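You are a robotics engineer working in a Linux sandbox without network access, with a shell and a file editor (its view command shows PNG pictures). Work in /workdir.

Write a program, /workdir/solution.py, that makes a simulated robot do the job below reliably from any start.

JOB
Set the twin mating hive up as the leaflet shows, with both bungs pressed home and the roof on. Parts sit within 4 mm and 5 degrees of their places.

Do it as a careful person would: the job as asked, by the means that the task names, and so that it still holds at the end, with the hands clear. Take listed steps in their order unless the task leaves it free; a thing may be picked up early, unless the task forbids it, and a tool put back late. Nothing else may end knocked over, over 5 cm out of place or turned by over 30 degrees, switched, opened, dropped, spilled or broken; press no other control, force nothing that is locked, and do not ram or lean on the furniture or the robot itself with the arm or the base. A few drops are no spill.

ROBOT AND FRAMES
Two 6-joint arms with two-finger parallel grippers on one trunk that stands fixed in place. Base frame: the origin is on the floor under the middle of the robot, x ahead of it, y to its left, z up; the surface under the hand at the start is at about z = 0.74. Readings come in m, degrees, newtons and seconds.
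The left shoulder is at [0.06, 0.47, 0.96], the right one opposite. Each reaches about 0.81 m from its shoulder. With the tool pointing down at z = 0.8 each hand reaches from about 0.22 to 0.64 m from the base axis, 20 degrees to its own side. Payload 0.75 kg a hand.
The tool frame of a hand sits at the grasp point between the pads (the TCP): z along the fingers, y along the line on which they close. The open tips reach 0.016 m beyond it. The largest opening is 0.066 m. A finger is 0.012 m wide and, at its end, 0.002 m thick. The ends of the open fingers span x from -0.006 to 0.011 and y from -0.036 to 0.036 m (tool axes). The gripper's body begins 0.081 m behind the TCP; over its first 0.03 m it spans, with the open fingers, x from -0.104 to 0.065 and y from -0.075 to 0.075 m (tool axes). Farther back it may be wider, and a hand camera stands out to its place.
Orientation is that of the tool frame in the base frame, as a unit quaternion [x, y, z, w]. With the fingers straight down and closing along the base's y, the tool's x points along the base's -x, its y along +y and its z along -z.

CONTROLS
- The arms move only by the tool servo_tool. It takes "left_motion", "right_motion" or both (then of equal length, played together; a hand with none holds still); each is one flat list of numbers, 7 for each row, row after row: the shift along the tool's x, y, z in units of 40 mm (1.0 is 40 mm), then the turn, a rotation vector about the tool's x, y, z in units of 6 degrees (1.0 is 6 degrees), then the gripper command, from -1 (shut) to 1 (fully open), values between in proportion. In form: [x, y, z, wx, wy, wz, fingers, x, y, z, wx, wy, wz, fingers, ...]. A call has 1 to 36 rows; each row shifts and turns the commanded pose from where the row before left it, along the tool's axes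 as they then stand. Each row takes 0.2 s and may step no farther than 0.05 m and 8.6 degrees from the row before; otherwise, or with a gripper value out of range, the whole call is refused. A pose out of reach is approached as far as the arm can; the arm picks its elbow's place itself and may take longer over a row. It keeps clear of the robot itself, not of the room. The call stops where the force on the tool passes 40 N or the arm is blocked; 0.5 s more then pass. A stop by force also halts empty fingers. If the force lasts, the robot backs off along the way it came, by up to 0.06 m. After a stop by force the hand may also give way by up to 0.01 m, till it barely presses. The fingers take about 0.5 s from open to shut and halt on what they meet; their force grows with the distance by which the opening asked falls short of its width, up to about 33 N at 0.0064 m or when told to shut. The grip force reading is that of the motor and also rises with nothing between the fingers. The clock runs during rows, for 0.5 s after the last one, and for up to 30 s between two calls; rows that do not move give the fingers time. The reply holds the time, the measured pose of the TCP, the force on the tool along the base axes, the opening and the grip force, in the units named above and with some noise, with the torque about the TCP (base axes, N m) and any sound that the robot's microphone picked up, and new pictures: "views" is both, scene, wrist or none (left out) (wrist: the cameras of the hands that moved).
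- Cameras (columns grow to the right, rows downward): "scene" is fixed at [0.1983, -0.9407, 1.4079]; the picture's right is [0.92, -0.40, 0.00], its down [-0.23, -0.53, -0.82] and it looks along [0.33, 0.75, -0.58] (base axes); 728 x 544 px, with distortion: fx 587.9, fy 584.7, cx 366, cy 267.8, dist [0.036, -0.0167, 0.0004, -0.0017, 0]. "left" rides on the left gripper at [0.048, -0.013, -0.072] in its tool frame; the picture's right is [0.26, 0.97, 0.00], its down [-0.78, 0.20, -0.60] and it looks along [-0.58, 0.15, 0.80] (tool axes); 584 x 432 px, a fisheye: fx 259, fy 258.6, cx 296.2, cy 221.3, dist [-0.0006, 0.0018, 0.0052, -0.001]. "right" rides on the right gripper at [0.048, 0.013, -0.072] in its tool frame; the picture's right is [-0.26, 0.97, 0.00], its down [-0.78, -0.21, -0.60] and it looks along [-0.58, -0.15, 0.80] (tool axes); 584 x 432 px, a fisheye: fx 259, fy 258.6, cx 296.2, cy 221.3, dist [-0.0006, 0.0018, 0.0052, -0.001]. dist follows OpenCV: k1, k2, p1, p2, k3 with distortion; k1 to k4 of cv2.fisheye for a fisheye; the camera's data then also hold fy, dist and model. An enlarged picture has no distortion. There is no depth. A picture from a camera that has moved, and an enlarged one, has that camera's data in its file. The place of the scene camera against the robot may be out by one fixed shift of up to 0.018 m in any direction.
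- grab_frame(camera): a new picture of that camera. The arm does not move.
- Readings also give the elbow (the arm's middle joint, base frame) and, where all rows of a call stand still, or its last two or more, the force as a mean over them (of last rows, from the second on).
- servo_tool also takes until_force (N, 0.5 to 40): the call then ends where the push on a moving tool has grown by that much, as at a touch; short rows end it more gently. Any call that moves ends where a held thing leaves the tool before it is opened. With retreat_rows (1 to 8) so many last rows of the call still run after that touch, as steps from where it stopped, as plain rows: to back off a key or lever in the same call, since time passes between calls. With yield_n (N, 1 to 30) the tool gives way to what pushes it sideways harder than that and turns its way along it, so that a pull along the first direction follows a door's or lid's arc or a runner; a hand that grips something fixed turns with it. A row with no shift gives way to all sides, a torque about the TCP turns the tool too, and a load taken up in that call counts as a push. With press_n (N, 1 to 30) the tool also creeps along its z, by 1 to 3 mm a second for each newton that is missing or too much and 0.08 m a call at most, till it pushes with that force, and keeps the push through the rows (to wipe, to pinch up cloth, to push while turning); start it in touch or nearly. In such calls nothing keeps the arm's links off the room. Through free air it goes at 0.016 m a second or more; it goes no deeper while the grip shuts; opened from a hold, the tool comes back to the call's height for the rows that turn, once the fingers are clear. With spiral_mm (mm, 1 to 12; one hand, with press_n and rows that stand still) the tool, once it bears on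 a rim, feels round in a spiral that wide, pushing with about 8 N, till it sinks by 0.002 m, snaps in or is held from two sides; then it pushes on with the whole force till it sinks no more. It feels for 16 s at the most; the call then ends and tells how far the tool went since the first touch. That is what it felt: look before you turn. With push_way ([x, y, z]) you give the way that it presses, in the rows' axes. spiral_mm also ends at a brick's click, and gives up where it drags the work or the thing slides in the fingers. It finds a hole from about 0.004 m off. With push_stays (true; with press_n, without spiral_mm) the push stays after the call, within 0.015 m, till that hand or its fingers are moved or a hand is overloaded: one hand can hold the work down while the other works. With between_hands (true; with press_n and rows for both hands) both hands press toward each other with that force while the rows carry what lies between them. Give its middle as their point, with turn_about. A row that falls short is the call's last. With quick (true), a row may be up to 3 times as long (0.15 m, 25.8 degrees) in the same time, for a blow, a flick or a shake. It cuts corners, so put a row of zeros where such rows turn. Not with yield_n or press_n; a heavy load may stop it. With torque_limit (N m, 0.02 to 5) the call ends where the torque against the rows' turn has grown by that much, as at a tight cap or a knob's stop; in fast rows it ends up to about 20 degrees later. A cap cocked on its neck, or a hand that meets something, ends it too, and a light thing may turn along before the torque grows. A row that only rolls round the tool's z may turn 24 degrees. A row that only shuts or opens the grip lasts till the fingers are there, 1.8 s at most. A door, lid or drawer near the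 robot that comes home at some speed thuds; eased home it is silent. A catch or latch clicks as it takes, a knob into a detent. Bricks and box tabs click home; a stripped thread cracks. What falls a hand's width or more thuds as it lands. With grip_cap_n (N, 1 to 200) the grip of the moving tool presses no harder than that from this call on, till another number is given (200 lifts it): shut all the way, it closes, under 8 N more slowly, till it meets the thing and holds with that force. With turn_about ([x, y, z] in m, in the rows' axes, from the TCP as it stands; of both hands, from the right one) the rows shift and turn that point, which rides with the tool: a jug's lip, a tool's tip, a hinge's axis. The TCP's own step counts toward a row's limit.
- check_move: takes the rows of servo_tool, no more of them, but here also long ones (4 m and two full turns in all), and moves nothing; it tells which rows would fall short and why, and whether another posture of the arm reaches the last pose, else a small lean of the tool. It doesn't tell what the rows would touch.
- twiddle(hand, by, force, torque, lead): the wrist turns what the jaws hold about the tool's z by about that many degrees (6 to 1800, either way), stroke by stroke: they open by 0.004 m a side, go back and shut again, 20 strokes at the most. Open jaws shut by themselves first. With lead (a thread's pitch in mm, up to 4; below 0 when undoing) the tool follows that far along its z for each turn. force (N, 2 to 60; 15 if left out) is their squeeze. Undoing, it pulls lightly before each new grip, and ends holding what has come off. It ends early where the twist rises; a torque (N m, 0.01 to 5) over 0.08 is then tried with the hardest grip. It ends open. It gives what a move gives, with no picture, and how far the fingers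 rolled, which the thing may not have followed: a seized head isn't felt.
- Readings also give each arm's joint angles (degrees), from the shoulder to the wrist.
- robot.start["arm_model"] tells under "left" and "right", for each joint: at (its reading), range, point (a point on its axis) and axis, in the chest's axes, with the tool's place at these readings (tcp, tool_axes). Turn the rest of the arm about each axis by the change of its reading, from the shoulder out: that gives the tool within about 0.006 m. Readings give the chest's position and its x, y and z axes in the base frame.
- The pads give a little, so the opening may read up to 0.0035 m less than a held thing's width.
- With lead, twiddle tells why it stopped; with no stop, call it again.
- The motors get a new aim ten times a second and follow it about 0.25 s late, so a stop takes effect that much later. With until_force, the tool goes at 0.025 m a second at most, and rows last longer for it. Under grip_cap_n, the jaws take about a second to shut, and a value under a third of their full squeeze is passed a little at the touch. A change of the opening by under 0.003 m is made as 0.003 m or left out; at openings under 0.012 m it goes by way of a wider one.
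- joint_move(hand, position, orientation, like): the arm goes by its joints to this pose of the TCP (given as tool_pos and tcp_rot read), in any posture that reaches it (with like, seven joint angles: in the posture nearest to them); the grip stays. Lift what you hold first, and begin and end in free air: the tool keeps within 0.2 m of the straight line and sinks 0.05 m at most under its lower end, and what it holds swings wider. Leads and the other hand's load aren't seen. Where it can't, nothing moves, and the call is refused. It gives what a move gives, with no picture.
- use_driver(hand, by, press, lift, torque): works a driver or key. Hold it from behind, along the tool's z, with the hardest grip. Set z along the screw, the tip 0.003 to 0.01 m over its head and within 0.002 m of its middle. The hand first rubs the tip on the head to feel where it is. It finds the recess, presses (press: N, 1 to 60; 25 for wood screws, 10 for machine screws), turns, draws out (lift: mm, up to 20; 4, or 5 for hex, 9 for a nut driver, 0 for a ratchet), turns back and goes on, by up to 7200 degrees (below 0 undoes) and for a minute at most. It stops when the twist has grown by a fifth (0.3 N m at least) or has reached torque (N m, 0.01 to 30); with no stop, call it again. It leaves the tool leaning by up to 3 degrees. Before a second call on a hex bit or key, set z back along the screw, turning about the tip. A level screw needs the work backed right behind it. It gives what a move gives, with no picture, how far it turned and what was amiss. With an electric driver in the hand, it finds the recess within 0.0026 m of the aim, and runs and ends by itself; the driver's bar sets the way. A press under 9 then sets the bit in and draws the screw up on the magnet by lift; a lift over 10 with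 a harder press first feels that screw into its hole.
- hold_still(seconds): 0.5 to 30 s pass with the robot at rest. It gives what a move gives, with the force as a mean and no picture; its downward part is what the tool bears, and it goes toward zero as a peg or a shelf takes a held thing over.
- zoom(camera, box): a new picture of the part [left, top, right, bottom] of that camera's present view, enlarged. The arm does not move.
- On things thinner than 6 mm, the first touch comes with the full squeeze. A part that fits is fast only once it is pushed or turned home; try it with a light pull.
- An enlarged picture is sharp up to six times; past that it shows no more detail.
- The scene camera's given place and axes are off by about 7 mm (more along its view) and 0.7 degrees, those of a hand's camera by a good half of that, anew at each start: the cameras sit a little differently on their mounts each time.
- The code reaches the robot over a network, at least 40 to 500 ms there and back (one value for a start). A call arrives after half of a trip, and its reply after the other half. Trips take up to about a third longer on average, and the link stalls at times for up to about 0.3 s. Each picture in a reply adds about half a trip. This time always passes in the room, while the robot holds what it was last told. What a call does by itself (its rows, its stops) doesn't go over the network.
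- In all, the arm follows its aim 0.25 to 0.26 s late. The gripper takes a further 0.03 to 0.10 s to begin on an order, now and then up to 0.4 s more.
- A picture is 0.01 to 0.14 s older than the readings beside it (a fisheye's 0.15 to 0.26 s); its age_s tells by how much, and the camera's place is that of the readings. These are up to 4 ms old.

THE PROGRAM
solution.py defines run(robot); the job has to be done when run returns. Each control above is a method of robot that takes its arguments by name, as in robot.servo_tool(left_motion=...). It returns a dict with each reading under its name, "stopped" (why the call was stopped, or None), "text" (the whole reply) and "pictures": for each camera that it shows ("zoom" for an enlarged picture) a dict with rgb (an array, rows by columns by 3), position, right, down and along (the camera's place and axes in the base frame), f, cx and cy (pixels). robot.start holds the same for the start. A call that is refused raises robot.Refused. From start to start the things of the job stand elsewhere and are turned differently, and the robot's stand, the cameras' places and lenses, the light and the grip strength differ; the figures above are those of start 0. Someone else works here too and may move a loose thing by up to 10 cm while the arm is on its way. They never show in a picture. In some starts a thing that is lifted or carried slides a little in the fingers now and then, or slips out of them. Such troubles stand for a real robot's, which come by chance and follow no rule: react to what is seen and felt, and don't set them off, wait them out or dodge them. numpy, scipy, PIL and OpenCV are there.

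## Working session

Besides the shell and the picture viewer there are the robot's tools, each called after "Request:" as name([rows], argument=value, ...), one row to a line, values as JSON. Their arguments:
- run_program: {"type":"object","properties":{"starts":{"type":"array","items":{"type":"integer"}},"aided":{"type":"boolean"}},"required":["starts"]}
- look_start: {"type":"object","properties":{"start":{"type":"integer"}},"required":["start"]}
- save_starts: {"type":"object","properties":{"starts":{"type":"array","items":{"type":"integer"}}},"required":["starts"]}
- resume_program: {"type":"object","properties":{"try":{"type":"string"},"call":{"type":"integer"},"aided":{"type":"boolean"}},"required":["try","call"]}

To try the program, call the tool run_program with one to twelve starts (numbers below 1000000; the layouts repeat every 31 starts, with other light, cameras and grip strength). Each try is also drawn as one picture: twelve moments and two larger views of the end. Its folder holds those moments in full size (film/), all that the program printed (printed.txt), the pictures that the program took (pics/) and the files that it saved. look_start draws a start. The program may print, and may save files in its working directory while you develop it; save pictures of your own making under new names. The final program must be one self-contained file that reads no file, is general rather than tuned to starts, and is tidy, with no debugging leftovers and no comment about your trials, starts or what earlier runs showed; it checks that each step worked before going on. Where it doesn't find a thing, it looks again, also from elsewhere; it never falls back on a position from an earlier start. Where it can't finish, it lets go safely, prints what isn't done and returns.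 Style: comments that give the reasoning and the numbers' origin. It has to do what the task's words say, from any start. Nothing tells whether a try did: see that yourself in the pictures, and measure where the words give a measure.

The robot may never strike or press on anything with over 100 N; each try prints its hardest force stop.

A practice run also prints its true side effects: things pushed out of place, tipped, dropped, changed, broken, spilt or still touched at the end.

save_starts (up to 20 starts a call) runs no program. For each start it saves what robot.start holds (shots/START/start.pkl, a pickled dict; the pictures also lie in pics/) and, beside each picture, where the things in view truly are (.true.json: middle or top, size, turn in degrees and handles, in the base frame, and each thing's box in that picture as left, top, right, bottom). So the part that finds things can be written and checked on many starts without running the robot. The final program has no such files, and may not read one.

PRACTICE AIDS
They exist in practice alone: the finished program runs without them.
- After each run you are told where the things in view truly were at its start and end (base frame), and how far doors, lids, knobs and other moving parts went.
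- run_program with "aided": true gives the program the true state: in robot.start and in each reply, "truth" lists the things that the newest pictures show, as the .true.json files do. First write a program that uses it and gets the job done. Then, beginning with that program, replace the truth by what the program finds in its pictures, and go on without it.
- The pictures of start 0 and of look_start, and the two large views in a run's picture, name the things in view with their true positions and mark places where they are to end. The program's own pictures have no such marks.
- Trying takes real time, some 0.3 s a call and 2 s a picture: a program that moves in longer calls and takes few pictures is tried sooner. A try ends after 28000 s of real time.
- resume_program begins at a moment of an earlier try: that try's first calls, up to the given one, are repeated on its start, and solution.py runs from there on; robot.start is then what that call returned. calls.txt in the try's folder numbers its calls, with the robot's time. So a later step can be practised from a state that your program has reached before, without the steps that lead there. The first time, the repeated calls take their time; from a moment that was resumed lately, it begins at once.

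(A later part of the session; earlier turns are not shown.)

```bash
cd /workdir && cat src/35_grips.py src/50_vision.py
```

```text
# ---------------------------------------------------------------------------------------------
# The ways to hold each thing, and the places where the things belong.
# ---------------------------------------------------------------------------------------------

def hand_probes(parts, opening):
    """Points on the hand, with margins that grow away from the fingertips: its turn is less sure than their place."""
    points = np.vstack([parts[side].probes + [0, side * opening / 2, 0] for side in (-1, 1)]
                       + [parts["palm"].probes, parts["camera"].probes])
    return np.c_[points, 0.03 * np.linalg.norm(points - PINCH, axis=1)]


def row_of(xs, ys, zs):
    return list(itertools.product(xs, ys, zs))


def both_signs(*values):
    return sorted({sign * value for value in values for sign in (-1, 1)})


X_AXIS, Y_AXIS, Z_AXIS = np.eye(3)
# For each kind: pinch points, closing axis and width (mm), and whether the hold is fit for setting
# the thing in its place.  The other holds serve to pick it up and hand it over.
PINCHES = {
    "divider": [(row_of(both_signs(0, 18, 36), [0], [96]), Y_AXIS, 6, True),
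                (row_of(both_signs(52), [0], [45, 75]) + row_of(both_signs(0, 36), [0], [10]), Y_AXIS, 6, False)],
    "feeder": [(row_of(both_signs(0, 15, 30, 40), [0], [76]), Y_AXIS, 32, True),
               (row_of(both_signs(42), [0], [20, 45]), Y_AXIS, 32, False),
               (row_of(both_signs(60), both_signs(8), [76.5]), Z_AXIS, 7, False)],
    "frame": [(row_of(both_signs(0, 14, 28, 38), [0], [86.5]), Y_AXIS, 22, True),
              (row_of(both_signs(49), [0], [20, 55]), Y_AXIS, 18, False),
              (row_of(both_signs(59), both_signs(5), [86.5]) + row_of([0], both_signs(7.5), [86.5]), Z_AXIS, 7, False)],
    "slide": [([(0, -14, 47)], X_AXIS, 12, True),
              (row_of([0], [-1.5], [14, 30, 46]), X_AXIS, 40, False),
              (row_of(both_signs(15), [-1.5], [31, 46]), Y_AXIS, 3, False),
              (row_of(both_signs(15), [-1.5], [27.5]), Z_AXIS, 55, False),
              ([(0, -16, 46)], Z_AXIS, 18, False)],
    "cover": [(row_of(both_signs(46), both_signs(0, 20, 38), [17.5]), X_AXIS, 12, True)],
    "bung": [([(0, 0, 13.5)], X_AXIS, 35, True)],
    "roof": [(row_of(both_signs(0, 15), [0], [57]), Y_AXIS, 20, True)],
    "hive": [(row_of(both_signs(20, 55, 90), both_signs(66), [92]), Y_AXIS, 12, True),
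             (row_of(both_signs(128), both_signs(0, 35), [105]), X_AXIS, 12, True)],
}


# The hand as balls: centre, radius, and whether the ball goes along with a finger.
HAND_BALLS = np.array([(x * MM, side * y * MM, z * MM, radius * MM, on_finger) for x, y, z, radius, on_finger in (
    (4, 6, 8, 8, 1), (1, 12, -12, 14, 1), (0, 24, -48, 25, 1), (0, 45, -92, 38, 0), (-70, 0, -110, 38, 0),
    (52, 0, -83, 32, 0), (0, 0, -150, 45, 0)) for side in ((-1, 1) if y else (1,))])


class Grips:
    """All holds of one kind of thing, as tool poses in the thing's frame."""

    def __init__(self, kind, shape, parts):
        tools, widths, fit = [], [], []
        for pinches, axis, width, for_setting in PINCHES[kind]:
            down = -Z_AXIS if axis[2] == 0 else X_AXIS
            leans = turn(1, np.arange(0, 360, 7.5) * DEG)
            frames = [np.array([np.cross(y, down), y, down]).T @ leans for y in (axis, -axis)]
            found = (pose(np.vstack(frames), np.array(pinches)[:, None] * MM) @ pose(p=-PINCH)).reshape(-1, 4, 4)
            # The open hand must get there without touching the thing itself.
            probes = hand_probes(parts, (width + 5) * MM)
            found = found[np.minimum(*(clearances(found @ shift(z=-back), probes, [(shape, np.eye(4))])[1]
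                                       for back in (0, 0.02))) > 0]
            if kind == "bung":
                found = (likenesses(kind)[:, None] @ found[found[:, 0, 1] > 0]).reshape(-1, 4, 4)
            tools += list(found)
            widths += [width * MM] * len(found)
            fit += [for_setting] * len(found)
        self.tools, self.widths, self.fit = np.array(tools), np.array(widths), np.array(fit)
        # A thing turns in the fingers the more easily the farther to one side its weight hangs.
        self.costs = np.linalg.norm((apply(self.tools, PINCH) - shape.centre)[:, :2], axis=1) / 0.04
        self.probes = hand_probes(parts, self.widths.max())

    def off_bench(self, M):
        """Which holds keep the hand off the bench while the thing lies at M."""
        return clearance(M @ self.tools, self.probes, []) > 2 * MM

    def beside(self, tools, widths):
        """For other holds of the same thing: the room between a hand there and one at each of these holds."""
        def balls(tools, widths):
            opened = np.sign(HAND_BALLS[:, :3] * Y_AXIS) * (HAND_BALLS[:, 4] * widths[:, None] / 2)[..., None]
            return np.swapaxes(apply(tools, HAND_BALLS[:, :3] + opened), 0, 1).astype(np.float32)

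        room = np.full((len(tools), len(self.tools)), FAR, np.float32)
        for (a, radius_a), (b, radius_b) in itertools.product(zip(balls(tools, widths), HAND_BALLS[:, 3]),
                                                              zip(balls(self.tools, self.widths), HAND_BALLS[:, 3])):
            np.minimum(room, cdist(a, b) - radius_a - radius_b, out=room)
        # The two arms come from opposite sides.
        return np.where(tools[:, :3, 2] @ self.tools[:, :3, 2].T < 0.2, room, -FAR)

    def passing_costs(self):
        return passing_cost(self.beside(self.tools, self.widths))


def passing_cost(room):
    return np.where(room > 6 * MM, 8 + ((FAR - room) / (10 * MM)) ** 2, np.inf)


def placed(x, y, z, yaw_deg):
    return standing(x * MM, y * MM, z * MM, yaw_deg * DEG)


# Each part's places in the hive's frame, in the leaflet's order.
SEATS = {
    "divider": [placed(0, 0, FLOOR, 90)],
    "feeder": [placed(x, 0, LEDGE - 73, 90) for x in FEEDER_SLOTS],
    "frame": [placed(x, 0, LEDGE - 83, 90) for x in FRAME_SLOTS],
    "slide": [placed(x, -72.5, FLOOR, 0) for x in ENTRANCES],
    "cover": [placed(x, 0, RIM - 4.5, 0) for x in COVER_PLACES],
    "bung": [placed(x, 0, RIM - 0.5, 0) for x in COVER_PLACES],
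    "roof": [placed(0, 0, 100, 0)],
}
# How far over its seat a part is clear of the hive.
HOVER = {"divider": 0.118, "feeder": 0.097, "frame": 0.107, "slide": 0.042, "cover": 0.03, "bung": 0.03, "roof": 0.05}
# Beside a hanging part there is little room for the fingers; once its lugs are in their 13 mm deep
# notches it is left to drop the rest.
DROP = collections.defaultdict(float, feeder=0.005, frame=0.005)


# How the things that can be put aside lie on the bench, as turns about their x axes in degrees: a
# slide rests on its back or on its tab.  Frames and the divider stay in their stands until needed.
RESTS = {"feeder": (0,), "slide": (-90, 64), "cover": (0,), "bung": (0,), "roof": (0,)}


def lying(shape, R, x=0.0, y=0.0):
    """The pose(s) of a thing that touches the bench in an attitude."""
    return pose(R, np.stack(np.broadcast_arrays(x, y, TABLE_Z - (R[..., 2, :] @ shape.hull.T).min(-1)), -1))


def likenesses(kind):
    """The turns after which a thing looks the same."""
    count = {"slide": 1, "hive": 1, "bung": 24}.get(kind, 2)
    return standing(0, 0, 0, np.arange(count) * 2 * np.pi / count)


# ---------------------------------------------------------------------------------------------
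# Seeing.  A thing's edges are drawn into the picture where they are expected; along a line across
# each of them the program looks for the change of colour that the shapes predict there.
# ---------------------------------------------------------------------------------------------

# Each paint's mean brightness, red against green and yellow against blue, all as logarithms and
# relative to the bench: a camera's colour cast drops out of such differences.
TINTS = np.array([
    (0.00, 0.00, 0.00), (0.08, -0.37, -0.15), (0.38, -0.17, 0.05), (-0.20, -0.11, 0.02), (0.06, -0.085, 0.09),
    (-0.15, -0.14, 0.22), (0.30, -0.28, -0.19), (0.30, -0.13, 0.55), (0.25, -0.32, -0.26), (-0.05, -0.32, -0.15),
    (-0.40, -0.29, -0.23), (0.10, -0.29, -0.20), (-0.15, -0.60, -0.80)], np.float32)
TINT_AXES = np.array([(1 / 3, 1 / 3, 1 / 3), (1, -1, 0), (0.5, 0.5, -1)], np.float32)
USUAL_BENCH = np.array([4.7, 0.32, 0.26])
NO_EDGE = np.log(0.1)       # one edge point in ten fails to show even where the pose is right


class Picture:
    """An enlarged picture, which is a pinhole view with its camera's own axes."""

    def __init__(self, data, camera):
        self.camera, self.f = camera, data["f"]
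        self.middle = np.array([data["cx"], data["cy"]]) - 0.5
        self.rgb = cv2.GaussianBlur(data["rgb"].astype(np.float32), (0, 0), 0.7)
        self.size = np.array(self.rgb.shape[1::-1])

    def project(self, points):
        return self.middle + self.f * points[..., :2] / np.maximum(points[..., 2:], 1e-3)

    def rays(self, pixels):
        return np.concatenate([(pixels - self.middle) / self.f, np.ones_like(pixels[..., :1])], -1)

    def inside(self, pixels, margin=3):
        return ((pixels > margin) & (pixels < self.size - 1 - margin)).all(-1)

    def colours(self, pixels):
        return cv2.remap(self.rgb, pixels.astype(np.float32), None, cv2.INTER_LINEAR, borderMode=cv2.BORDER_REPLICATE)


def tint(rgb):
    return np.log(rgb + 1) @ TINT_AXES.T


def bench_tint(rgb, before, leeway):
    """The bench is the one big red surface: its tint is the commonest one within a leeway of the last known."""
    tints = tint(cv2.resize(rgb.astype(np.float32), (80, 60), interpolation=cv2.INTER_AREA)).reshape(-1, 3)
    near = tints[np.linalg.norm(tints[:, 1:] - before[1:], axis=1) < leeway]
    if len(near) < 0.04 * len(tints):
        return before
    alike = cdist(near[::10, 1:], near[:, 1:]) < 0.04
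    return np.median(near[alike[alike.sum(1).argmax()]], axis=0)


def paint_labels(rgb, bench):
    """Each pixel's likeliest paint.  Every paint is tried at several brightnesses, for a bright one clips."""
    paints = np.repeat([BENCH, GREEN, WOOD, BROWN, CORK, WAX, WHITE, YELLOW, SLATE, DARK, BLUE], 5)
    lights = np.tile([-0.5, -0.25, 0, 0.25, 0.5], len(paints) // 5)
    logs = np.linalg.solve(TINT_AXES, (bench + TINTS[paints] + np.outer(lights, [1, 0, 0])).T).T
    means = tint(np.minimum(np.exp(logs), 254)) - bench
    # The stronger a hue, the more it varies.
    weights = (np.array([0.13, 0.025, 0.02]) + abs(TINTS[paints] - TINTS[OTHER]) * [0, 0.06, 0.12]) ** -2
    constant = (weights * means ** 2).sum(1) + (lights / 0.25) ** 2
    terms = np.c_[weights, -2 * weights * means, constant].astype(np.float32)
    labels = np.zeros(rgb.shape[:2], np.uint8)
    for row, tints in enumerate(tint(rgb) - bench.astype(np.float32)):
        misfit = np.c_[tints ** 2, tints, np.ones(len(tints), np.float32)] @ terms.T
        labels[row] = np.where(misfit.min(1) < 25, paints[misfit.argmin(1)], OTHER)
    return labels


def trace(bodies, view, rays):
    """Depth, body (-1 for the bench), paint and normal where rays from a camera first hit."""
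    near = np.maximum(rays @ view[2, :3] / (TABLE_Z - view[2, 3]), 1e-3)
    body, normal = np.full(len(rays), -1), np.tile(UP, (len(rays), 1))
    spots = view[:2, 3] + rays @ view[:2, :3].T / near[:, None]
    paint = np.where(((spots > SURE_BENCH[0]) & (spots < SURE_BENCH[1])).all(1), BENCH, OTHER)
    directions = unit(rays)
    for index, (shape, M) in enumerate(bodies):
        back = inverse(M) @ view
        centre = (shape.centre - back[:3, 3]) @ back[:3, :3]
        beyond = centre @ centre - shape.radius ** 2
        close = np.flatnonzero(directions @ centre > (np.sqrt(beyond) if beyond > 0 else -np.inf))
        if len(close):
            hit, face = shape.cast(back[:3, 3], rays[close] @ back[:3, :3].T)
            first = hit > near[close]
            close, face = close[first], face[first]
            near[close], body[close], paint[close] = hit[first], index, shape.paints[face]
            normal[close] = shape.normals[face] @ M[:3, :3].T
    return 1 / near, body, paint, normal


def density(x, sigma):
    return np.exp(-0.5 * ((x / sigma) ** 2).sum(-1)) / np.prod(np.sqrt(2 * np.pi) * sigma, axis=-1)


class Outline:
    """The visible edge points of a shape that lies at `seen` in the camera's frame."""

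    def __init__(self, picture, shape, seen, view, others, most=450):
        self.picture, self.seen = picture, seen
        points, tangents = apply(seen, shape.points), shape.tangents @ seen[:3, :3].T
        pixels = picture.project(points)
        along = picture.project(points + tangents * MM) - pixels
        # A point every three pixels is enough, and fewer where the thing fills the picture.
        rank = shape.ranks * 3 / np.clip(np.linalg.norm(along, axis=1), 1e-6, 3)
        keep = np.flatnonzero(picture.inside(pixels, 5) & (points[:, 2] > 0.015) & (rank < 1))
        keep = keep[np.argsort(rank[keep])[:5 * most]]
        bodies = [(shape, view @ seen)] + others
        across = unit(along[:, ::-1] * [-1, 1])
        depth = np.maximum(*(trace(bodies, view, picture.rays(pixels[keep] + side * 0.02 * across[keep]))[0]
                             for side in (-1, 1)))
        keep = keep[depth > points[keep, 2] - 0.4 * MM][:2 * most]
        (depth_a, body_a, paint_a, normal_a), (depth_b, body_b, paint_b, normal_b) = (
            trace(bodies, view, picture.rays(pixels[keep] + side * 1.5 * across[keep])) for side in (-1, 1))
        own_depth, slack = points[keep, 2], 2 * MM + 8 * points[keep, 2] / picture.f
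        shows = (paint_a != paint_b) | ((normal_a * normal_b).sum(1) < 0.8) | (abs(depth_a - depth_b) > slack)
        covered = ((body_a != 0) & (depth_a < own_depth - slack)) | ((body_b != 0) & (depth_b < own_depth - slack))
        good = np.flatnonzero(shows & ~covered)[:most]
        keep = keep[good]
        self.paints = np.stack([paint_a[good], paint_b[good]], 1)
        self.pixels, self.across, self.count = pixels[keep], across[keep], len(keep)
        self.pixel_size = points[keep, 2] / picture.f
        # How far each point moves across its edge for a small motion of the thing.
        pull = np.c_[self.across, -(self.across * picture.rays(self.pixels)[:, :2]).sum(1)] / self.pixel_size[:, None]
        pull = pull @ seen[:3, :3]
        self.points = shape.points[keep]
        self.slopes = np.c_[pull, np.cross(self.points, pull)]

    def search(self, reach, kept=6):
        """Finds the likeliest edges on each line: their offsets, and the log odds that they are the thing's."""
        steps = np.arange(-reach - 3, reach + 4.0)
        line = self.pixels[:, None] + self.across[:, None] * steps[:, None]
        beside = 1.5 * self.across[:, None, ::-1] * [-1, 1]
        rgb = sum(self.picture.colours(line + side * beside) for side in (-1, 0, 1)) / 3
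        strength = np.linalg.norm(rgb[:, 3:-1] - rgb[:, 1:-3], axis=2)
        before, at, after = strength[:, :-2], strength[:, 1:-1], strength[:, 2:]
        rows, columns = np.nonzero((at > before) & (at >= after) & (at > 2) & self.picture.inside(line[:, 3:-3]))
        before, at, after = before[rows, columns], at[rows, columns], after[rows, columns]
        change = tint(rgb[rows, columns + 5]) - tint(rgb[rows, columns + 1])
        expected = (TINTS[self.paints[:, 1]] - TINTS[self.paints[:, 0]])[rows]
        # Shading changes brightness much and hue little; so near an edge, blur leaves about 0.7 of a contrast.
        sigma = [0.35, 0.018, 0.025] + abs(expected) * [0, 0.25, 0.25] + abs(change[:, :1]) * [0.2, 0.04, 0.07]
        sigma[np.maximum(rgb[rows, columns + 5], rgb[rows, columns + 1]).max(1) > 240] += 0, 0.05, 0.07     # clipped
        sigma[(self.paints == OTHER).any(1)[rows]] = 0.4, 0.2, 0.2
        # Other edges are mostly faint grain, and else anything at all.
        clutter = (0.6 * density(change, np.array([0.04, 0.012, 0.016]))
                   + 0.4 * density(change, np.array([0.35, 0.12, 0.12])))
        odds, offsets = np.full((2, self.count, 2 * reach + 1), NO_EDGE)
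        odds[rows, columns] = np.minimum(np.log(0.1 + density(change - 0.7 * expected, sigma) / (clutter + 0.05)), 3)
        offsets[rows, columns] = columns - reach + 0.5 * (before - after) / (before - 2 * at + after)
        best = np.argsort(-odds, axis=1)[:, :kept]
        self.offsets, self.odds = np.take_along_axis(offsets, best, 1), np.take_along_axis(odds, best, 1)

    def nearest(self, moves, blur):
        """For points moved across their edges (lines by cases): each one's score and edge."""
        scores = self.odds[:, None] - 0.5 * ((self.offsets[:, None] - moves[..., None]) / blur) ** 2
        return np.maximum(scores.max(2), NO_EDGE), np.take_along_axis(self.offsets, scores.argmax(2), 1)

    def share(self):
        """The weight of one point: neighbours on an edge err together, so they count as fewer."""
        return min(0.25, 40 / self.count)

    def climb(self, root, start, tries, rng):
        """The best pose within a prior, from many first guesses at once.

        Poses are in the prior's own units: root turns them into motions.  The outline was drawn at
        start.  Edges attract from far at first and from ever nearer later.
        """
        slopes = self.slopes @ root
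        width = np.sqrt((slopes ** 2).sum(1).mean() + ((slopes @ start) ** 2).mean())
        reach = int(np.clip(3 * width + 2, 4, 130))
        self.search(reach, 4 + reach // 10)
        guesses = np.vstack([start, rng.normal(size=(tries, 6)) * 1.2])
        products = (slopes[:, :, None] * slopes[:, None]).reshape(-1, 36)
        lines, grid = np.arange(self.count)[:, None], np.arange(-reach, reach + 1.0)
        for blur in np.geomspace(max(width / 5, 1), max(width / 25, 0.6), 4):
            table, targets = self.nearest(np.tile(grid, (self.count, 1)), blur)
            for _ in range(3):
                cells = np.clip(np.rint(slopes @ (guesses - start).T).astype(int) + reach, 0, 2 * reach)
                scores = table[lines, cells]
                weights = (1 - np.exp(NO_EDGE - scores)).T * self.share() / blur ** 2
                total = self.share() * scores.sum(0) - 0.5 * (guesses ** 2).sum(1)
                pulls = (weights * (targets[lines, cells].T + slopes @ start)) @ slopes
                guesses = np.linalg.solve((weights @ products).reshape(-1, 6, 6) + np.eye(6), pulls[..., None])[..., 0]
            guesses = guesses[np.argsort(-total)[:max(len(guesses) // 2, 1)]]
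        return guesses[0], np.sqrt(((slopes @ (guesses[0] - start)) ** 2).mean())


class Match:
    """Where a thing is in a picture, given where it was expected (a pose and its covariance)."""

    def __init__(self, picture, shape, seen, cov, view, others, rng, rounds=4, tries=120):
        values, vectors = np.linalg.eigh(cov)
        root = vectors * np.sqrt(np.maximum(values, 1e-14))
        self.seen, self.count, self.support, self.score = seen, 0, 0.0, -np.inf
        self.picture, self.shape, self.view, self.others = picture, shape, view, others
        guess = np.zeros(6)
        for _ in range(rounds):
            outline = Outline(picture, shape, seen @ motion(root @ guess), view, others, 300)
            if outline.count < 12:
                return
            guess, moved = outline.climb(root, guess, tries, rng)
            if moved < 2:
                break
        outline = Outline(picture, shape, seen @ motion(root @ guess), view, others)
        if outline.count < 12:
            return
        outline.search(5, 3)
        slopes, start = outline.slopes @ root, guess
        for blur in (1.0, 0.7, 0.5, 0.5, 0.4, 0.4):
            # The shapes are true to about 0.15 mm, which shows in the closest pictures.
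            noise = np.hypot(blur, 0.15 * MM / outline.pixel_size)
            moves = (slopes @ (guess - start))[:, None]
            scores, targets = (column[:, 0] for column in outline.nearest(moves, noise[:, None, None]))
            weights = (1 - np.exp(NO_EDGE - scores)) * outline.share() / noise ** 2
            pull = (weights * (targets + slopes @ start)) @ slopes
            guess = np.linalg.solve(slopes.T * weights @ slopes + np.eye(6), pull)
        # A point supports the pose if its edge lies within what the picture and the shapes can tell.
        leeway = np.hypot(0.5, 0.4 * MM / outline.pixel_size)[:, None, None]
        scores = outline.nearest((slopes @ (guess - start))[:, None], leeway)[0][:, 0]
        self.outline, self.seen = outline, outline.seen @ motion(root @ (guess - start))
        self.count, self.support, self.score = outline.count, np.mean(scores > -0.5), scores.mean()
        # What the edges alone say, without the expectation.
        information = outline.slopes.T * weights @ outline.slopes + np.linalg.inv(spread(200, 200))
        self.noise = np.linalg.inv(information)
        self.measured = outline.seen, self.noise @ ((weights * targets) @ outline.slopes)

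    def face_labels(self, bench):
        """The paints that show on the thing's visible face."""
        pixels = self.picture.project(apply(self.seen, self.shape.corners))
        low, high = np.clip([pixels.min(0), pixels.max(0)], 0, self.picture.size - 1)
        grid = np.stack(np.meshgrid(*np.linspace(low, high, 24).T), -1).reshape(-1, 2)
        bodies = [(self.shape, self.view @ self.seen)] + self.others
        grid = grid[trace(bodies, self.view, self.picture.rays(grid))[1] == 0]
        return paint_labels(self.picture.colours(grid[None]), bench)[0] if len(grid) else np.array([OTHER])
```

```bash
cd /workdir && cat src/60_world.py src/62_search.py
```

```text
# ---------------------------------------------------------------------------------------------
# The world as the program knows it: the robot's readings, the belief, and looking at things.
# ---------------------------------------------------------------------------------------------

# A hand truly lies off its reading by the joints' zero errors, a shift of the arm's foot, a shift
# of the fingers and some sag.  These constants are learnt while looking; here are their spreads.
ARM_CONSTANTS = np.r_[np.array([1.3, 0.8, 1.0, 2.5, 1.3, 1.5]) * DEG, [3.5 * MM] * 3, [0.4 * DEG] * 3,
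                      [1.5 * MM] * 3, [0.7 * DEG] * 3]
ARM_REST = spread(0.9, 0.25)        # what the constants leave unexplained; it changes with the posture
READING_NOISE = spread(0.15, 0.06)
# Spots a centimetre apart, over all that may be bench.
BENCH_GRID = np.stack(np.meshgrid(np.arange(0.15, 1.05, 0.01), np.arange(-0.9, 0.85, 0.01), TABLE_Z, indexing="ij"),
                      -1)[:, :, 0]


def arm_error(angles, hand):
    """How the arm's constants move the tool, in its own axes."""
    J, foot = jacobian(angles, hand), adjoint(inverse(forward(angles, hand)) @ pose(p=shoulder(hand)))
    # Gravity bends the elbow and the wrist by the share of their longest levers that it has.
    return np.hstack([J, foot, np.eye(6)[:, :3], J[:, 2:5] * levers(angles, hand)[2:5] / (0.5, 0.2, 0.2)])


def camera_pose(data):
    axes = np.array([data["right"], data["down"], data["along"]]).T
    return pose(Rotation.from_matrix(axes).as_matrix(), data["position"])


def kind_of(name):
    return name.rstrip(" 0123456789")


class Arm:
    """One arm's latest readings."""

    def __init__(self, hand, reply):
        self.hand = hand
        self.note(reply)

    def note(self, reply):
        self.read = pose(Rotation.from_quat(reply[f"{self.hand}_tcp_rot"]).as_matrix(), reply[f"{self.hand}_tool_pos"])
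        self.angles = solve(self.read, self.hand)
        self.opening = reply[f"{self.hand}_grip_width"]
        self.force = np.array(reply[f"{self.hand}_wrist_force"])


class World(Belief):
    def __init__(self, robot):
        super().__init__()
        self.robot, self.rng = robot, np.random.default_rng(0)
        self.shapes, self.robot_shapes = make_shapes(), make_robot_shapes()
        self.things, self.bench, self.bench_seen, self.heard = [], {}, np.zeros(BENCH_GRID.shape[:2], bool), ""
        self.lenses = {camera: (data["f"], np.array([data["cx"], data["cy"]]), np.array(data["rgb"].shape[1::-1]))
                       for camera, data in robot.start["pictures"].items()}
        # The cameras' spreads are those that the robot's description gives.
        self.add("scene camera", None, camera_pose(robot.start["pictures"]["scene"]), spread([9, 9, 12], 0.6))
        self.arms = {hand: Arm(hand, robot.start) for hand in HANDS}
        for hand, arm in self.arms.items():
            self.add(f"{hand} constants", None, np.zeros(len(ARM_CONSTANTS)), np.diag(ARM_CONSTANTS ** 2))
            self.add(hand, None, arm.read, np.zeros((6, 6)))
            self.follow(hand, arm.read, arm.angles, 0)
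            mount = inverse(arm.read) @ camera_pose(robot.start["pictures"][hand])
            self.add(f"{hand} camera", hand, mount, spread([2.8, 2.8, 3.8], 0.3))
            self.set_fingers(hand)

    def follow(self, hand, read_before, angles_before, kept):
        """Moves a hand's node to its new reading; only the share `kept` of its unexplained error stays."""
        arm, node, constants = self.arms[hand], self.nodes[hand], self.nodes[f"{hand} constants"]
        change = arm_error(arm.angles, hand) - kept * arm_error(angles_before, hand)
        node.local = arm.read @ motion(kept * difference(read_before, node.local) + change @ constants.local)
        H = np.zeros((6, len(self.cov)))
        H[:, node.index], H[:, constants.index] = kept * np.eye(6), change
        self.carry(hand, H)
        self.loosen(hand, (1 - kept ** 2) * ARM_REST + READING_NOISE)

    def set_fingers(self, hand):
        for side in (-1, 1):
            self.add(f"{hand} finger {side + 1}", hand, shift(y=side * self.arms[hand].opening / 2),
                     spread([0.1, 0.2, 0.1], 0.1), self.robot_shapes[side])

    def note(self, reply):
        """Takes in the readings of a reply."""
        self.heard += str(reply.get("heard", ""))
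        for hand, arm in self.arms.items():
            read, angles = arm.read, arm.angles
            arm.note(reply)
            if not np.array_equal(read, arm.read):
                self.follow(hand, read, angles, np.exp(-np.linalg.norm(arm.angles - angles) / (50 * DEG)))
            self.set_fingers(hand)

    def reading_for(self, hand, tool):
        """What the hand has to read for it to truly lie at a pose."""
        arm, constants = self.arms[hand], self.nodes[f"{hand} constants"].local
        error = difference(arm.read, self.pose(hand))
        angles = solve(tool @ inverse(motion(error)), hand)
        error += (arm_error(angles, hand) - arm_error(arm.angles, hand)) @ constants
        return tool @ inverse(motion(error))

    def bodies(self, without=None):
        """Everything that can hide something in a picture."""
        found = [(node.shape, self.pose(name)) for name, node in self.nodes.items() if node.shape and name != without]
        for hand, arm in self.arms.items():
            frames = links(arm.angles, hand)
            found += [(self.robot_shapes["palm"], self.pose(hand)), (self.robot_shapes["forearm"], frames[3]),
                      (self.robot_shapes["upper arm"], frames[1])]
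        return found

    def bench_span(self, *more):
        """The corners of the rectangle round all that was seen of the bench."""
        spots = np.vstack([BENCH_GRID[self.bench_seen][:, :2], *more])
        return np.array([spots.min(0), spots.max(0)])

    def corners(self, *names):
        return np.vstack([apply(self.pose(name), self.nodes[name].shape.corners) for name in names])

    def middle(self, name):
        return apply(self.pose(name), self.nodes[name].shape.centre)

    def footprint(self, name):
        return footprint(apply(self.pose(name), self.nodes[name].shape.hull))

    def apart(self, name, other):
        """The gap between two things as seen from above."""
        return ground_gap(self.footprint(name), self.footprint(other))

    def alike(self, kind, A, B):
        """Whether two poses of a thing are much the same."""
        shape = self.shapes[kind]
        if np.linalg.norm(apply(A, shape.centre) - apply(B, shape.centre)) > 0.008 + shape.radius / 10:
            return False
        if kind in ("bung", "flask"):
            return A[:3, 2] @ B[:3, 2] > 0.95
        angle = gap(A, B)[1] if kind in ("hive", "slide", "leaflet") else min(gap(A, B)[1], gap(A @ HALF_TURN, B)[1])
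        return angle < 18 * DEG

    def lying_odds(self, shape, M):
        """A thing mostly lies steady on the bench, and else touches another; any other pose gets 0."""
        others = [(self.nodes[name].shape, inverse(self.pose(name)) @ M) for name in self.things]
        if any(np.mean(other.distance(apply(seen, shape.samples)) < -2 * MM) > 0.15 for other, seen in others):
            return 0
        steady = (shape.rests[:, 2] @ M[2, :3]).max() > np.cos(12 * DEG)
        if steady and abs(apply(M, shape.hull)[:, 2].min() - TABLE_Z) < 0.01:
            return 1.4
        return int(any(other.distance(apply(seen, shape.probes)).min() < 8 * MM for other, seen in others))

    def shoot(self, camera, points=None, margin=0.015):
        """An enlarged picture that holds these points, or the whole view."""
        f, middle, size = self.lenses[camera]
        low, high = (np.zeros(2), size) if camera == "scene" else (middle - 0.72 * f, middle + 0.72 * f)
        if points is not None:
            seen = apply(inverse(self.pose(f"{camera} camera")), points)
            off_axis = np.linalg.norm(seen[:, :2], axis=1, keepdims=True)
            angle = np.arctan2(off_axis, seen[:, 2:])
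            # The scene camera is nearly a pinhole; a fisheye's radius grows with the angle itself.
            pixels = middle + f * unit(seen[:, :2]) * (np.tan(np.minimum(angle, 1.3)) if camera == "scene"
                                                       else np.minimum(angle, 0.75))
            room = f * margin / np.median(np.linalg.norm(seen, axis=1))
            low, high = pixels.min(0) - room, pixels.max(0) + room
            half = np.minimum(np.maximum((high - low) / 2, size / 12), size / 2)     # sharp up to six times
            centre = np.clip((low + high) / 2, half, size - half)
            low, high = centre - half, centre + half
        box = [int(value) for value in np.rint(np.r_[low, high])]
        picture = Picture(self.robot.zoom(camera=camera, box=box)["pictures"]["zoom"], camera)
        # Each camera has a colour cast of its own, which its first, wide view of the bench tells.  Later
        # pictures may be filled by brown or cork, whose tints are only 0.11 from the bench's.
        before, leeway = (self.bench[camera], 0.06) if camera in self.bench else (USUAL_BENCH, 0.15)
        self.bench[camera] = bench_tint(picture.rgb, before, leeway)
        return picture

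    def match(self, picture, name, extra=0):
        seen, H = self.relative(name, f"{picture.camera} camera")
        return Match(picture, self.nodes[name].shape, seen, H @ self.cov @ H.T + extra,
                     self.pose(f"{picture.camera} camera"), self.bodies(name), self.rng)

    def absorb(self, name, match, roughness=0):
        """A match is never better than a quarter of a pixel, nor than the shapes themselves."""
        seen, H = self.relative(name, f"{match.picture.camera} camera")
        blur = np.hypot(0.1 * MM, 0.25 * np.median(match.outline.pixel_size))
        surprise = difference(seen, match.measured[0]) + match.measured[1]
        noise = match.noise + spread(blur / MM, 0.1) + roughness
        # Its distance comes from its size in the picture, so a small thing far away is unsure in depth.
        noise[:3, :3] += np.outer(*[inverse(seen)[:3, 3] * 0.15 * MM / match.shape.radius] * 2)
        # A measurement far off all expectation is more likely a little wrong than the belief is.
        oddness = surprise @ np.linalg.solve(H @ self.cov @ H.T + noise, surprise)
        self.update(H, surprise, noise * max(1, oddness / 15) ** 2)


# ---------------------------------------------------------------------------------------------
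# Finding a thing whose place is unknown: poses are proposed where its colours show and no known
# thing explains them, and the best few are put to the test of the edges.
# ---------------------------------------------------------------------------------------------

# The labels that a kind's pixels mostly get, and those that they may get, lit or in shade.
MAIN_COLOURS = {"hive": (GREEN,), "roof": (SLATE,), "leaflet": (WHITE,), "flask": (BLUE,), "cover": (WOOD,),
                "feeder": (WHITE,), "slide": (YELLOW,), "bung": (CORK,), "frame": (WOOD, WAX), "full rack": (WOOD, WAX),
                **dict.fromkeys(("divider", "standing divider", "rack", "divider stand", "slide stand"), (BROWN, CORK))}
MORE_COLOURS = {"hive": (WOOD, BROWN), "roof": (GREEN, WOOD, BROWN, CORK, WHITE), "leaflet": (SLATE, GREEN, WOOD, DARK),
                "flask": (DARK,), "cover": (BROWN, CORK), "feeder": (SLATE, DARK), "slide": (WAX,), "bung": (BROWN,),
                **dict.fromkeys(("frame", "full rack"), (BROWN, CORK, YELLOW))}
COLOURS = {kind: main + MORE_COLOURS.get(kind, (WOOD,)) for kind, main in MAIN_COLOURS.items()}
EXPLAINED = BLUE + 1


def level_spread(M, along_mm, up_mm, tip_deg, yaw_deg):
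    """A covariance in a thing's own axes from spreads along and across the bench."""
    R = np.kron(np.eye(2), M[:3, :3])
    return R.T @ spread([along_mm, along_mm, up_mm], [tip_deg, tip_deg, yaw_deg]) @ R


class Search:
    """Looks through one picture for things that the world does not hold yet."""

    def __init__(self, world, picture):
        self.world, self.picture = world, picture
        self.labels = paint_labels(cv2.GaussianBlur(picture.rgb, (0, 0), 0.8), world.bench[picture.camera])

    def map_bench(self):
        """Notes where on the bench's plane its colour shows."""
        view = self.world.pose(f"{self.picture.camera} camera")
        seen = apply(inverse(view), BENCH_GRID.reshape(-1, 3))
        pixels = self.picture.project(seen)
        shown = np.flatnonzero(self.picture.inside(pixels) & (seen[:, 2] > 0.05))
        columns, rows = np.rint(pixels[shown]).astype(int).T
        found = np.zeros(BENCH_GRID.shape[:2], np.uint8)
        found.flat[shown] = cv2.medianBlur((self.labels == BENCH).astype(np.uint8), 5)[rows, columns]
        self.world.bench_seen |= cv2.morphologyEx(found, cv2.MORPH_OPEN, np.ones((3, 3), np.uint8)) > 0

    def unexplained(self, view):
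        labels = self.labels.copy()
        for name in self.world.things:
            if name in self.world.seated and "hive" in self.world.missing:
                continue
            seen = inverse(view) @ self.world.pose(name)
            mask = np.zeros(labels.shape, np.uint8)
            for corners, _ in self.world.nodes[name].shape.pieces:
                points = apply(seen, corners * MM)
                if points[:, 2].min() > 0.02:
                    cv2.fillConvexPoly(mask, cv2.convexHull(np.rint(self.picture.project(points)).astype(np.int32)), 1)
            mask = cv2.dilate(mask, np.ones((5, 5), np.uint8))
            labels[(mask > 0) & np.isin(labels, COLOURS[kind_of(name)])] = EXPLAINED
        return np.pad(labels, 1, constant_values=EXPLAINED)

    def propose(self, kind, count, any_side=False, height=0.0):
        """Poses at which the thing's silhouette is filled with its colours and ringed by others.

        It stands upright, or lies on any side; with a height it leans or lies on something up to so high.
        """
        picture, rng, shape = self.picture, self.world.rng, self.world.shapes[kind]
        view = self.world.pose(f"{picture.camera} camera")
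        labels = self.unexplained(view)
        low, high = self.world.bench_span(SURE_BENCH) + (shape.high - shape.low).min() / 3 * np.array([[1], [-1]])
        inner_score, outer_score = np.full(EXPLAINED + 1, -1.0), np.full(EXPLAINED + 1, 0.3)
        inner_score[[DARK, EXPLAINED]], outer_score[[BENCH, DARK, EXPLAINED]] = -0.1, (0.6, 0.1, 0.2)
        main, inner = list(MAIN_COLOURS[kind]), shape.samples
        inner_score[list(COLOURS[kind])], outer_score[main] = 0.6, -0.6
        inner_score[main] = 1
        angles = np.arange(12) * np.pi / 6
        ways = np.stack([np.cos(angles), np.sin(angles)], 1)

        def label_at(pixels):
            x, y = np.clip(np.rint(pixels).astype(int) + 1, 0, picture.size + 1).T
            return labels[y, x].T

        def rate(poses):
            seen = inverse(view) @ poses
            hull = picture.project(apply(seen, shape.hull))
            rim = np.take_along_axis(hull, (hull @ ways.T).argmax(1)[..., None], 1)
            step = (2 + 0.004 * picture.f / np.maximum(seen[:, 2, 3], 0.03))[:, None, None]
            between = (rim + np.roll(rim, 1, 1) + step * (ways + np.roll(ways, 1, 0))) / 2
            ring = np.concatenate([rim + step * ways, between], 1)
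            spots = apply(poses, shape.centre[None])[:, 0, :2]
            off_bench = np.maximum(np.maximum(low - spots, spots - high), 0).sum(1)
            return (inner_score[label_at(picture.project(apply(seen, inner)))].mean(1)
                    + outer_score[label_at(ring)].mean(1) - 20 * off_bench)

        def rested(R, lift):
            return TABLE_Z + lift - (R[:, 2] @ shape.hull.T).min(1)

        patches = cv2.erode(np.isin(labels, main).astype(np.uint8), np.ones((2, 2), np.uint8))
        rows, columns = np.nonzero(patches)
        if not len(rows):
            return []
        # Small patches get more than their share of seeds, so that a big one cannot crowd them out.
        crowd = cv2.blur(patches.astype(np.float32), (41, 41))[rows, columns] ** -0.7
        tries = 12000
        seeds = rng.choice(len(rows), tries, p=crowd / crowd.sum())
        rays = picture.rays(np.stack([columns[seeds], rows[seeds]], 1) - 1.0) @ view[:3, :3].T
        yaws = rng.uniform(-np.pi, np.pi, tries) / (8 if kind == "leaflet" else 1)      # the leaflet faces its reader
        R, lift, wobble = turn(2, yaws), height * rng.uniform(0, 1, tries) ** 2, 0.3 * bool(height)
        if any_side:
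            R = Rotation.from_rotvec(rng.normal(size=(tries, 3)) * wobble).as_matrix() @ R
            R = R @ shape.rests[rng.choice(len(shape.rests), tries, p=shape.rest_odds)]
        spot = (R @ inner[rng.choice(len(inner), tries), :, None])[..., 0]
        place = view[:3, 3] + rays * ((rested(R, lift) + spot[:, 2] - view[2, 3]) / rays[:, 2])[:, None] - spot
        good = (rays[:, 2] < 0) & ((place[:, :2] > low - shape.radius) & (place[:, :2] < high + shape.radius)).all(1)
        poses, lift = pose(R, place)[good], lift[good]
        if not len(poses):
            return []
        rating = rate(poses)
        # The best seeds go on, but only so many from one place.
        best, taken = [], collections.Counter()
        for i in np.argsort(-rating)[:3000]:
            cell = tuple(poses[i, :2, 3] // shape.radius)
            taken[cell] += 1
            if taken[cell] <= (60 if any_side else 12) and len(best) < 200:
                best.append(i)
        poses, lift, rating = poses[best], lift[best], rating[best]
        for scale in np.geomspace(1, 0.15, 40):
            turns = rng.normal(size=(len(poses), 3)) * scale * [wobble, wobble, 0.3 - shape.radius * 0.8]
            R = Rotation.from_rotvec(turns).as_matrix() @ poses[:, :3, :3]
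            place = apply(poses, shape.centre) - R @ shape.centre
            place += rng.normal(size=(len(poses), 3)) * scale * shape.radius / 7
            place[:, 2] = rested(R, lift)
            trial = rate(pose(R, place))
            poses[trial > rating], rating = pose(R, place)[trial > rating], np.maximum(trial, rating)
        chosen = []
        for i in np.argsort(-rating):
            if rating[i] > max(0.3, rating.max() - 0.45) and len(chosen) < count and all(
                    not self.world.alike(kind, poses[i], other) for other in chosen):
                chosen.append(poses[i])
        return chosen

    def test(self, kind, M, doubts, tumbled):
        """The match near a guess with doubts in height, tilt and turn; its merit tells how likely it is the thing."""
        world, camera, shape = self.world, f"{self.picture.camera} camera", self.world.shapes[kind]
        # Whatever is in the hive has gone along with it.
        with world.imagining({"hive": M} if kind == "hive" else {}):
            view, others = world.pose(camera), world.bodies()
        # Along the bench the guess itself is the doubt; in height and tilt the camera's is, too.
        H = level_spread(M, 0, 1 / MM, 1 / DEG, 0) @ adjoint(inverse(M)) @ world.slope(camera)
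        cov = level_spread(M, 3 + 35 * shape.radius, *doubts) + H @ world.cov @ H.T
        match = Match(self.picture, shape, inverse(view) @ M, cov, view, others, world.rng, tries=40)
        match.found, match.merit = view @ match.seen, -np.inf
        known = any(np.linalg.norm(world.middle(name) - apply(match.found, shape.centre)) < 0.012
                    for name in world.things if kind_of(name) == kind)
        # Each time that a pose has proved wrong, it needs a score higher by one.
        strikes = sum(world.alike(kind, wrong, match.found) for other, wrong in world.phantoms if other == kind)
        if match.count >= 20 and not known and (not strikes or match.score > strikes):
            match.filled = np.isin(match.face_labels(world.bench[self.picture.camera]), COLOURS[kind]).mean()
            match.credible = world.lying_odds(shape, match.found) if tumbled else 1
            # A pose that hides most of the thing behind others fits too easily, so more edge points count for more.
            match.merit = match.score + np.log(match.count) / 2 + 2 * match.filled + match.credible - strikes
        return match

    def find(self, kind, tumbled, hints, places):
        """The best matches, best first.

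        tumbled: it may lie any way up, and up to so high over the bench.  hints are rough guesses;
        places are exact ones, made for the thing, and so are likelier than any other pose.
        """
        upright = (0.2, 0.1, 7)
        if tumbled:
            guesses = [(M, (3, 5, 7)) for M in hints] + [(M, (1, 2, 12)) for M in self.propose(kind, 10, True)]
            guesses += [(M, (3 + tumbled / MM / 2, 12, 12)) for M in self.propose(kind, 10, True, tumbled)]
        else:
            guesses = [(M, upright) for M in (*hints, *self.propose(kind, 8))]
        matches = sorted((self.test(kind, M, doubts, tumbled) for M, doubts in guesses), key=lambda match: -match.merit)
        # Turned half round, a thing keeps much of its outline.
        pivot = pose(p=self.world.shapes[kind].centre * [1, 0, 1])
        for match, axis in itertools.product(matches[:2], range(3) if tumbled else [2] * (kind == "hive")):
            flipped = match.found @ pivot @ pose(turn(axis, np.pi)) @ inverse(pivot)
            matches.append(self.test(kind, flipped, (6, 5, 7) if tumbled else upright, tumbled))
        for M in places:
            matches.append(self.test(kind, M, (0.5, 1, 1.5), tumbled))
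            matches[-1].merit += self.world.alike(kind, M, matches[-1].found)
        return sorted((match for match in matches if np.isfinite(match.merit)), key=lambda match: -match.merit)
```

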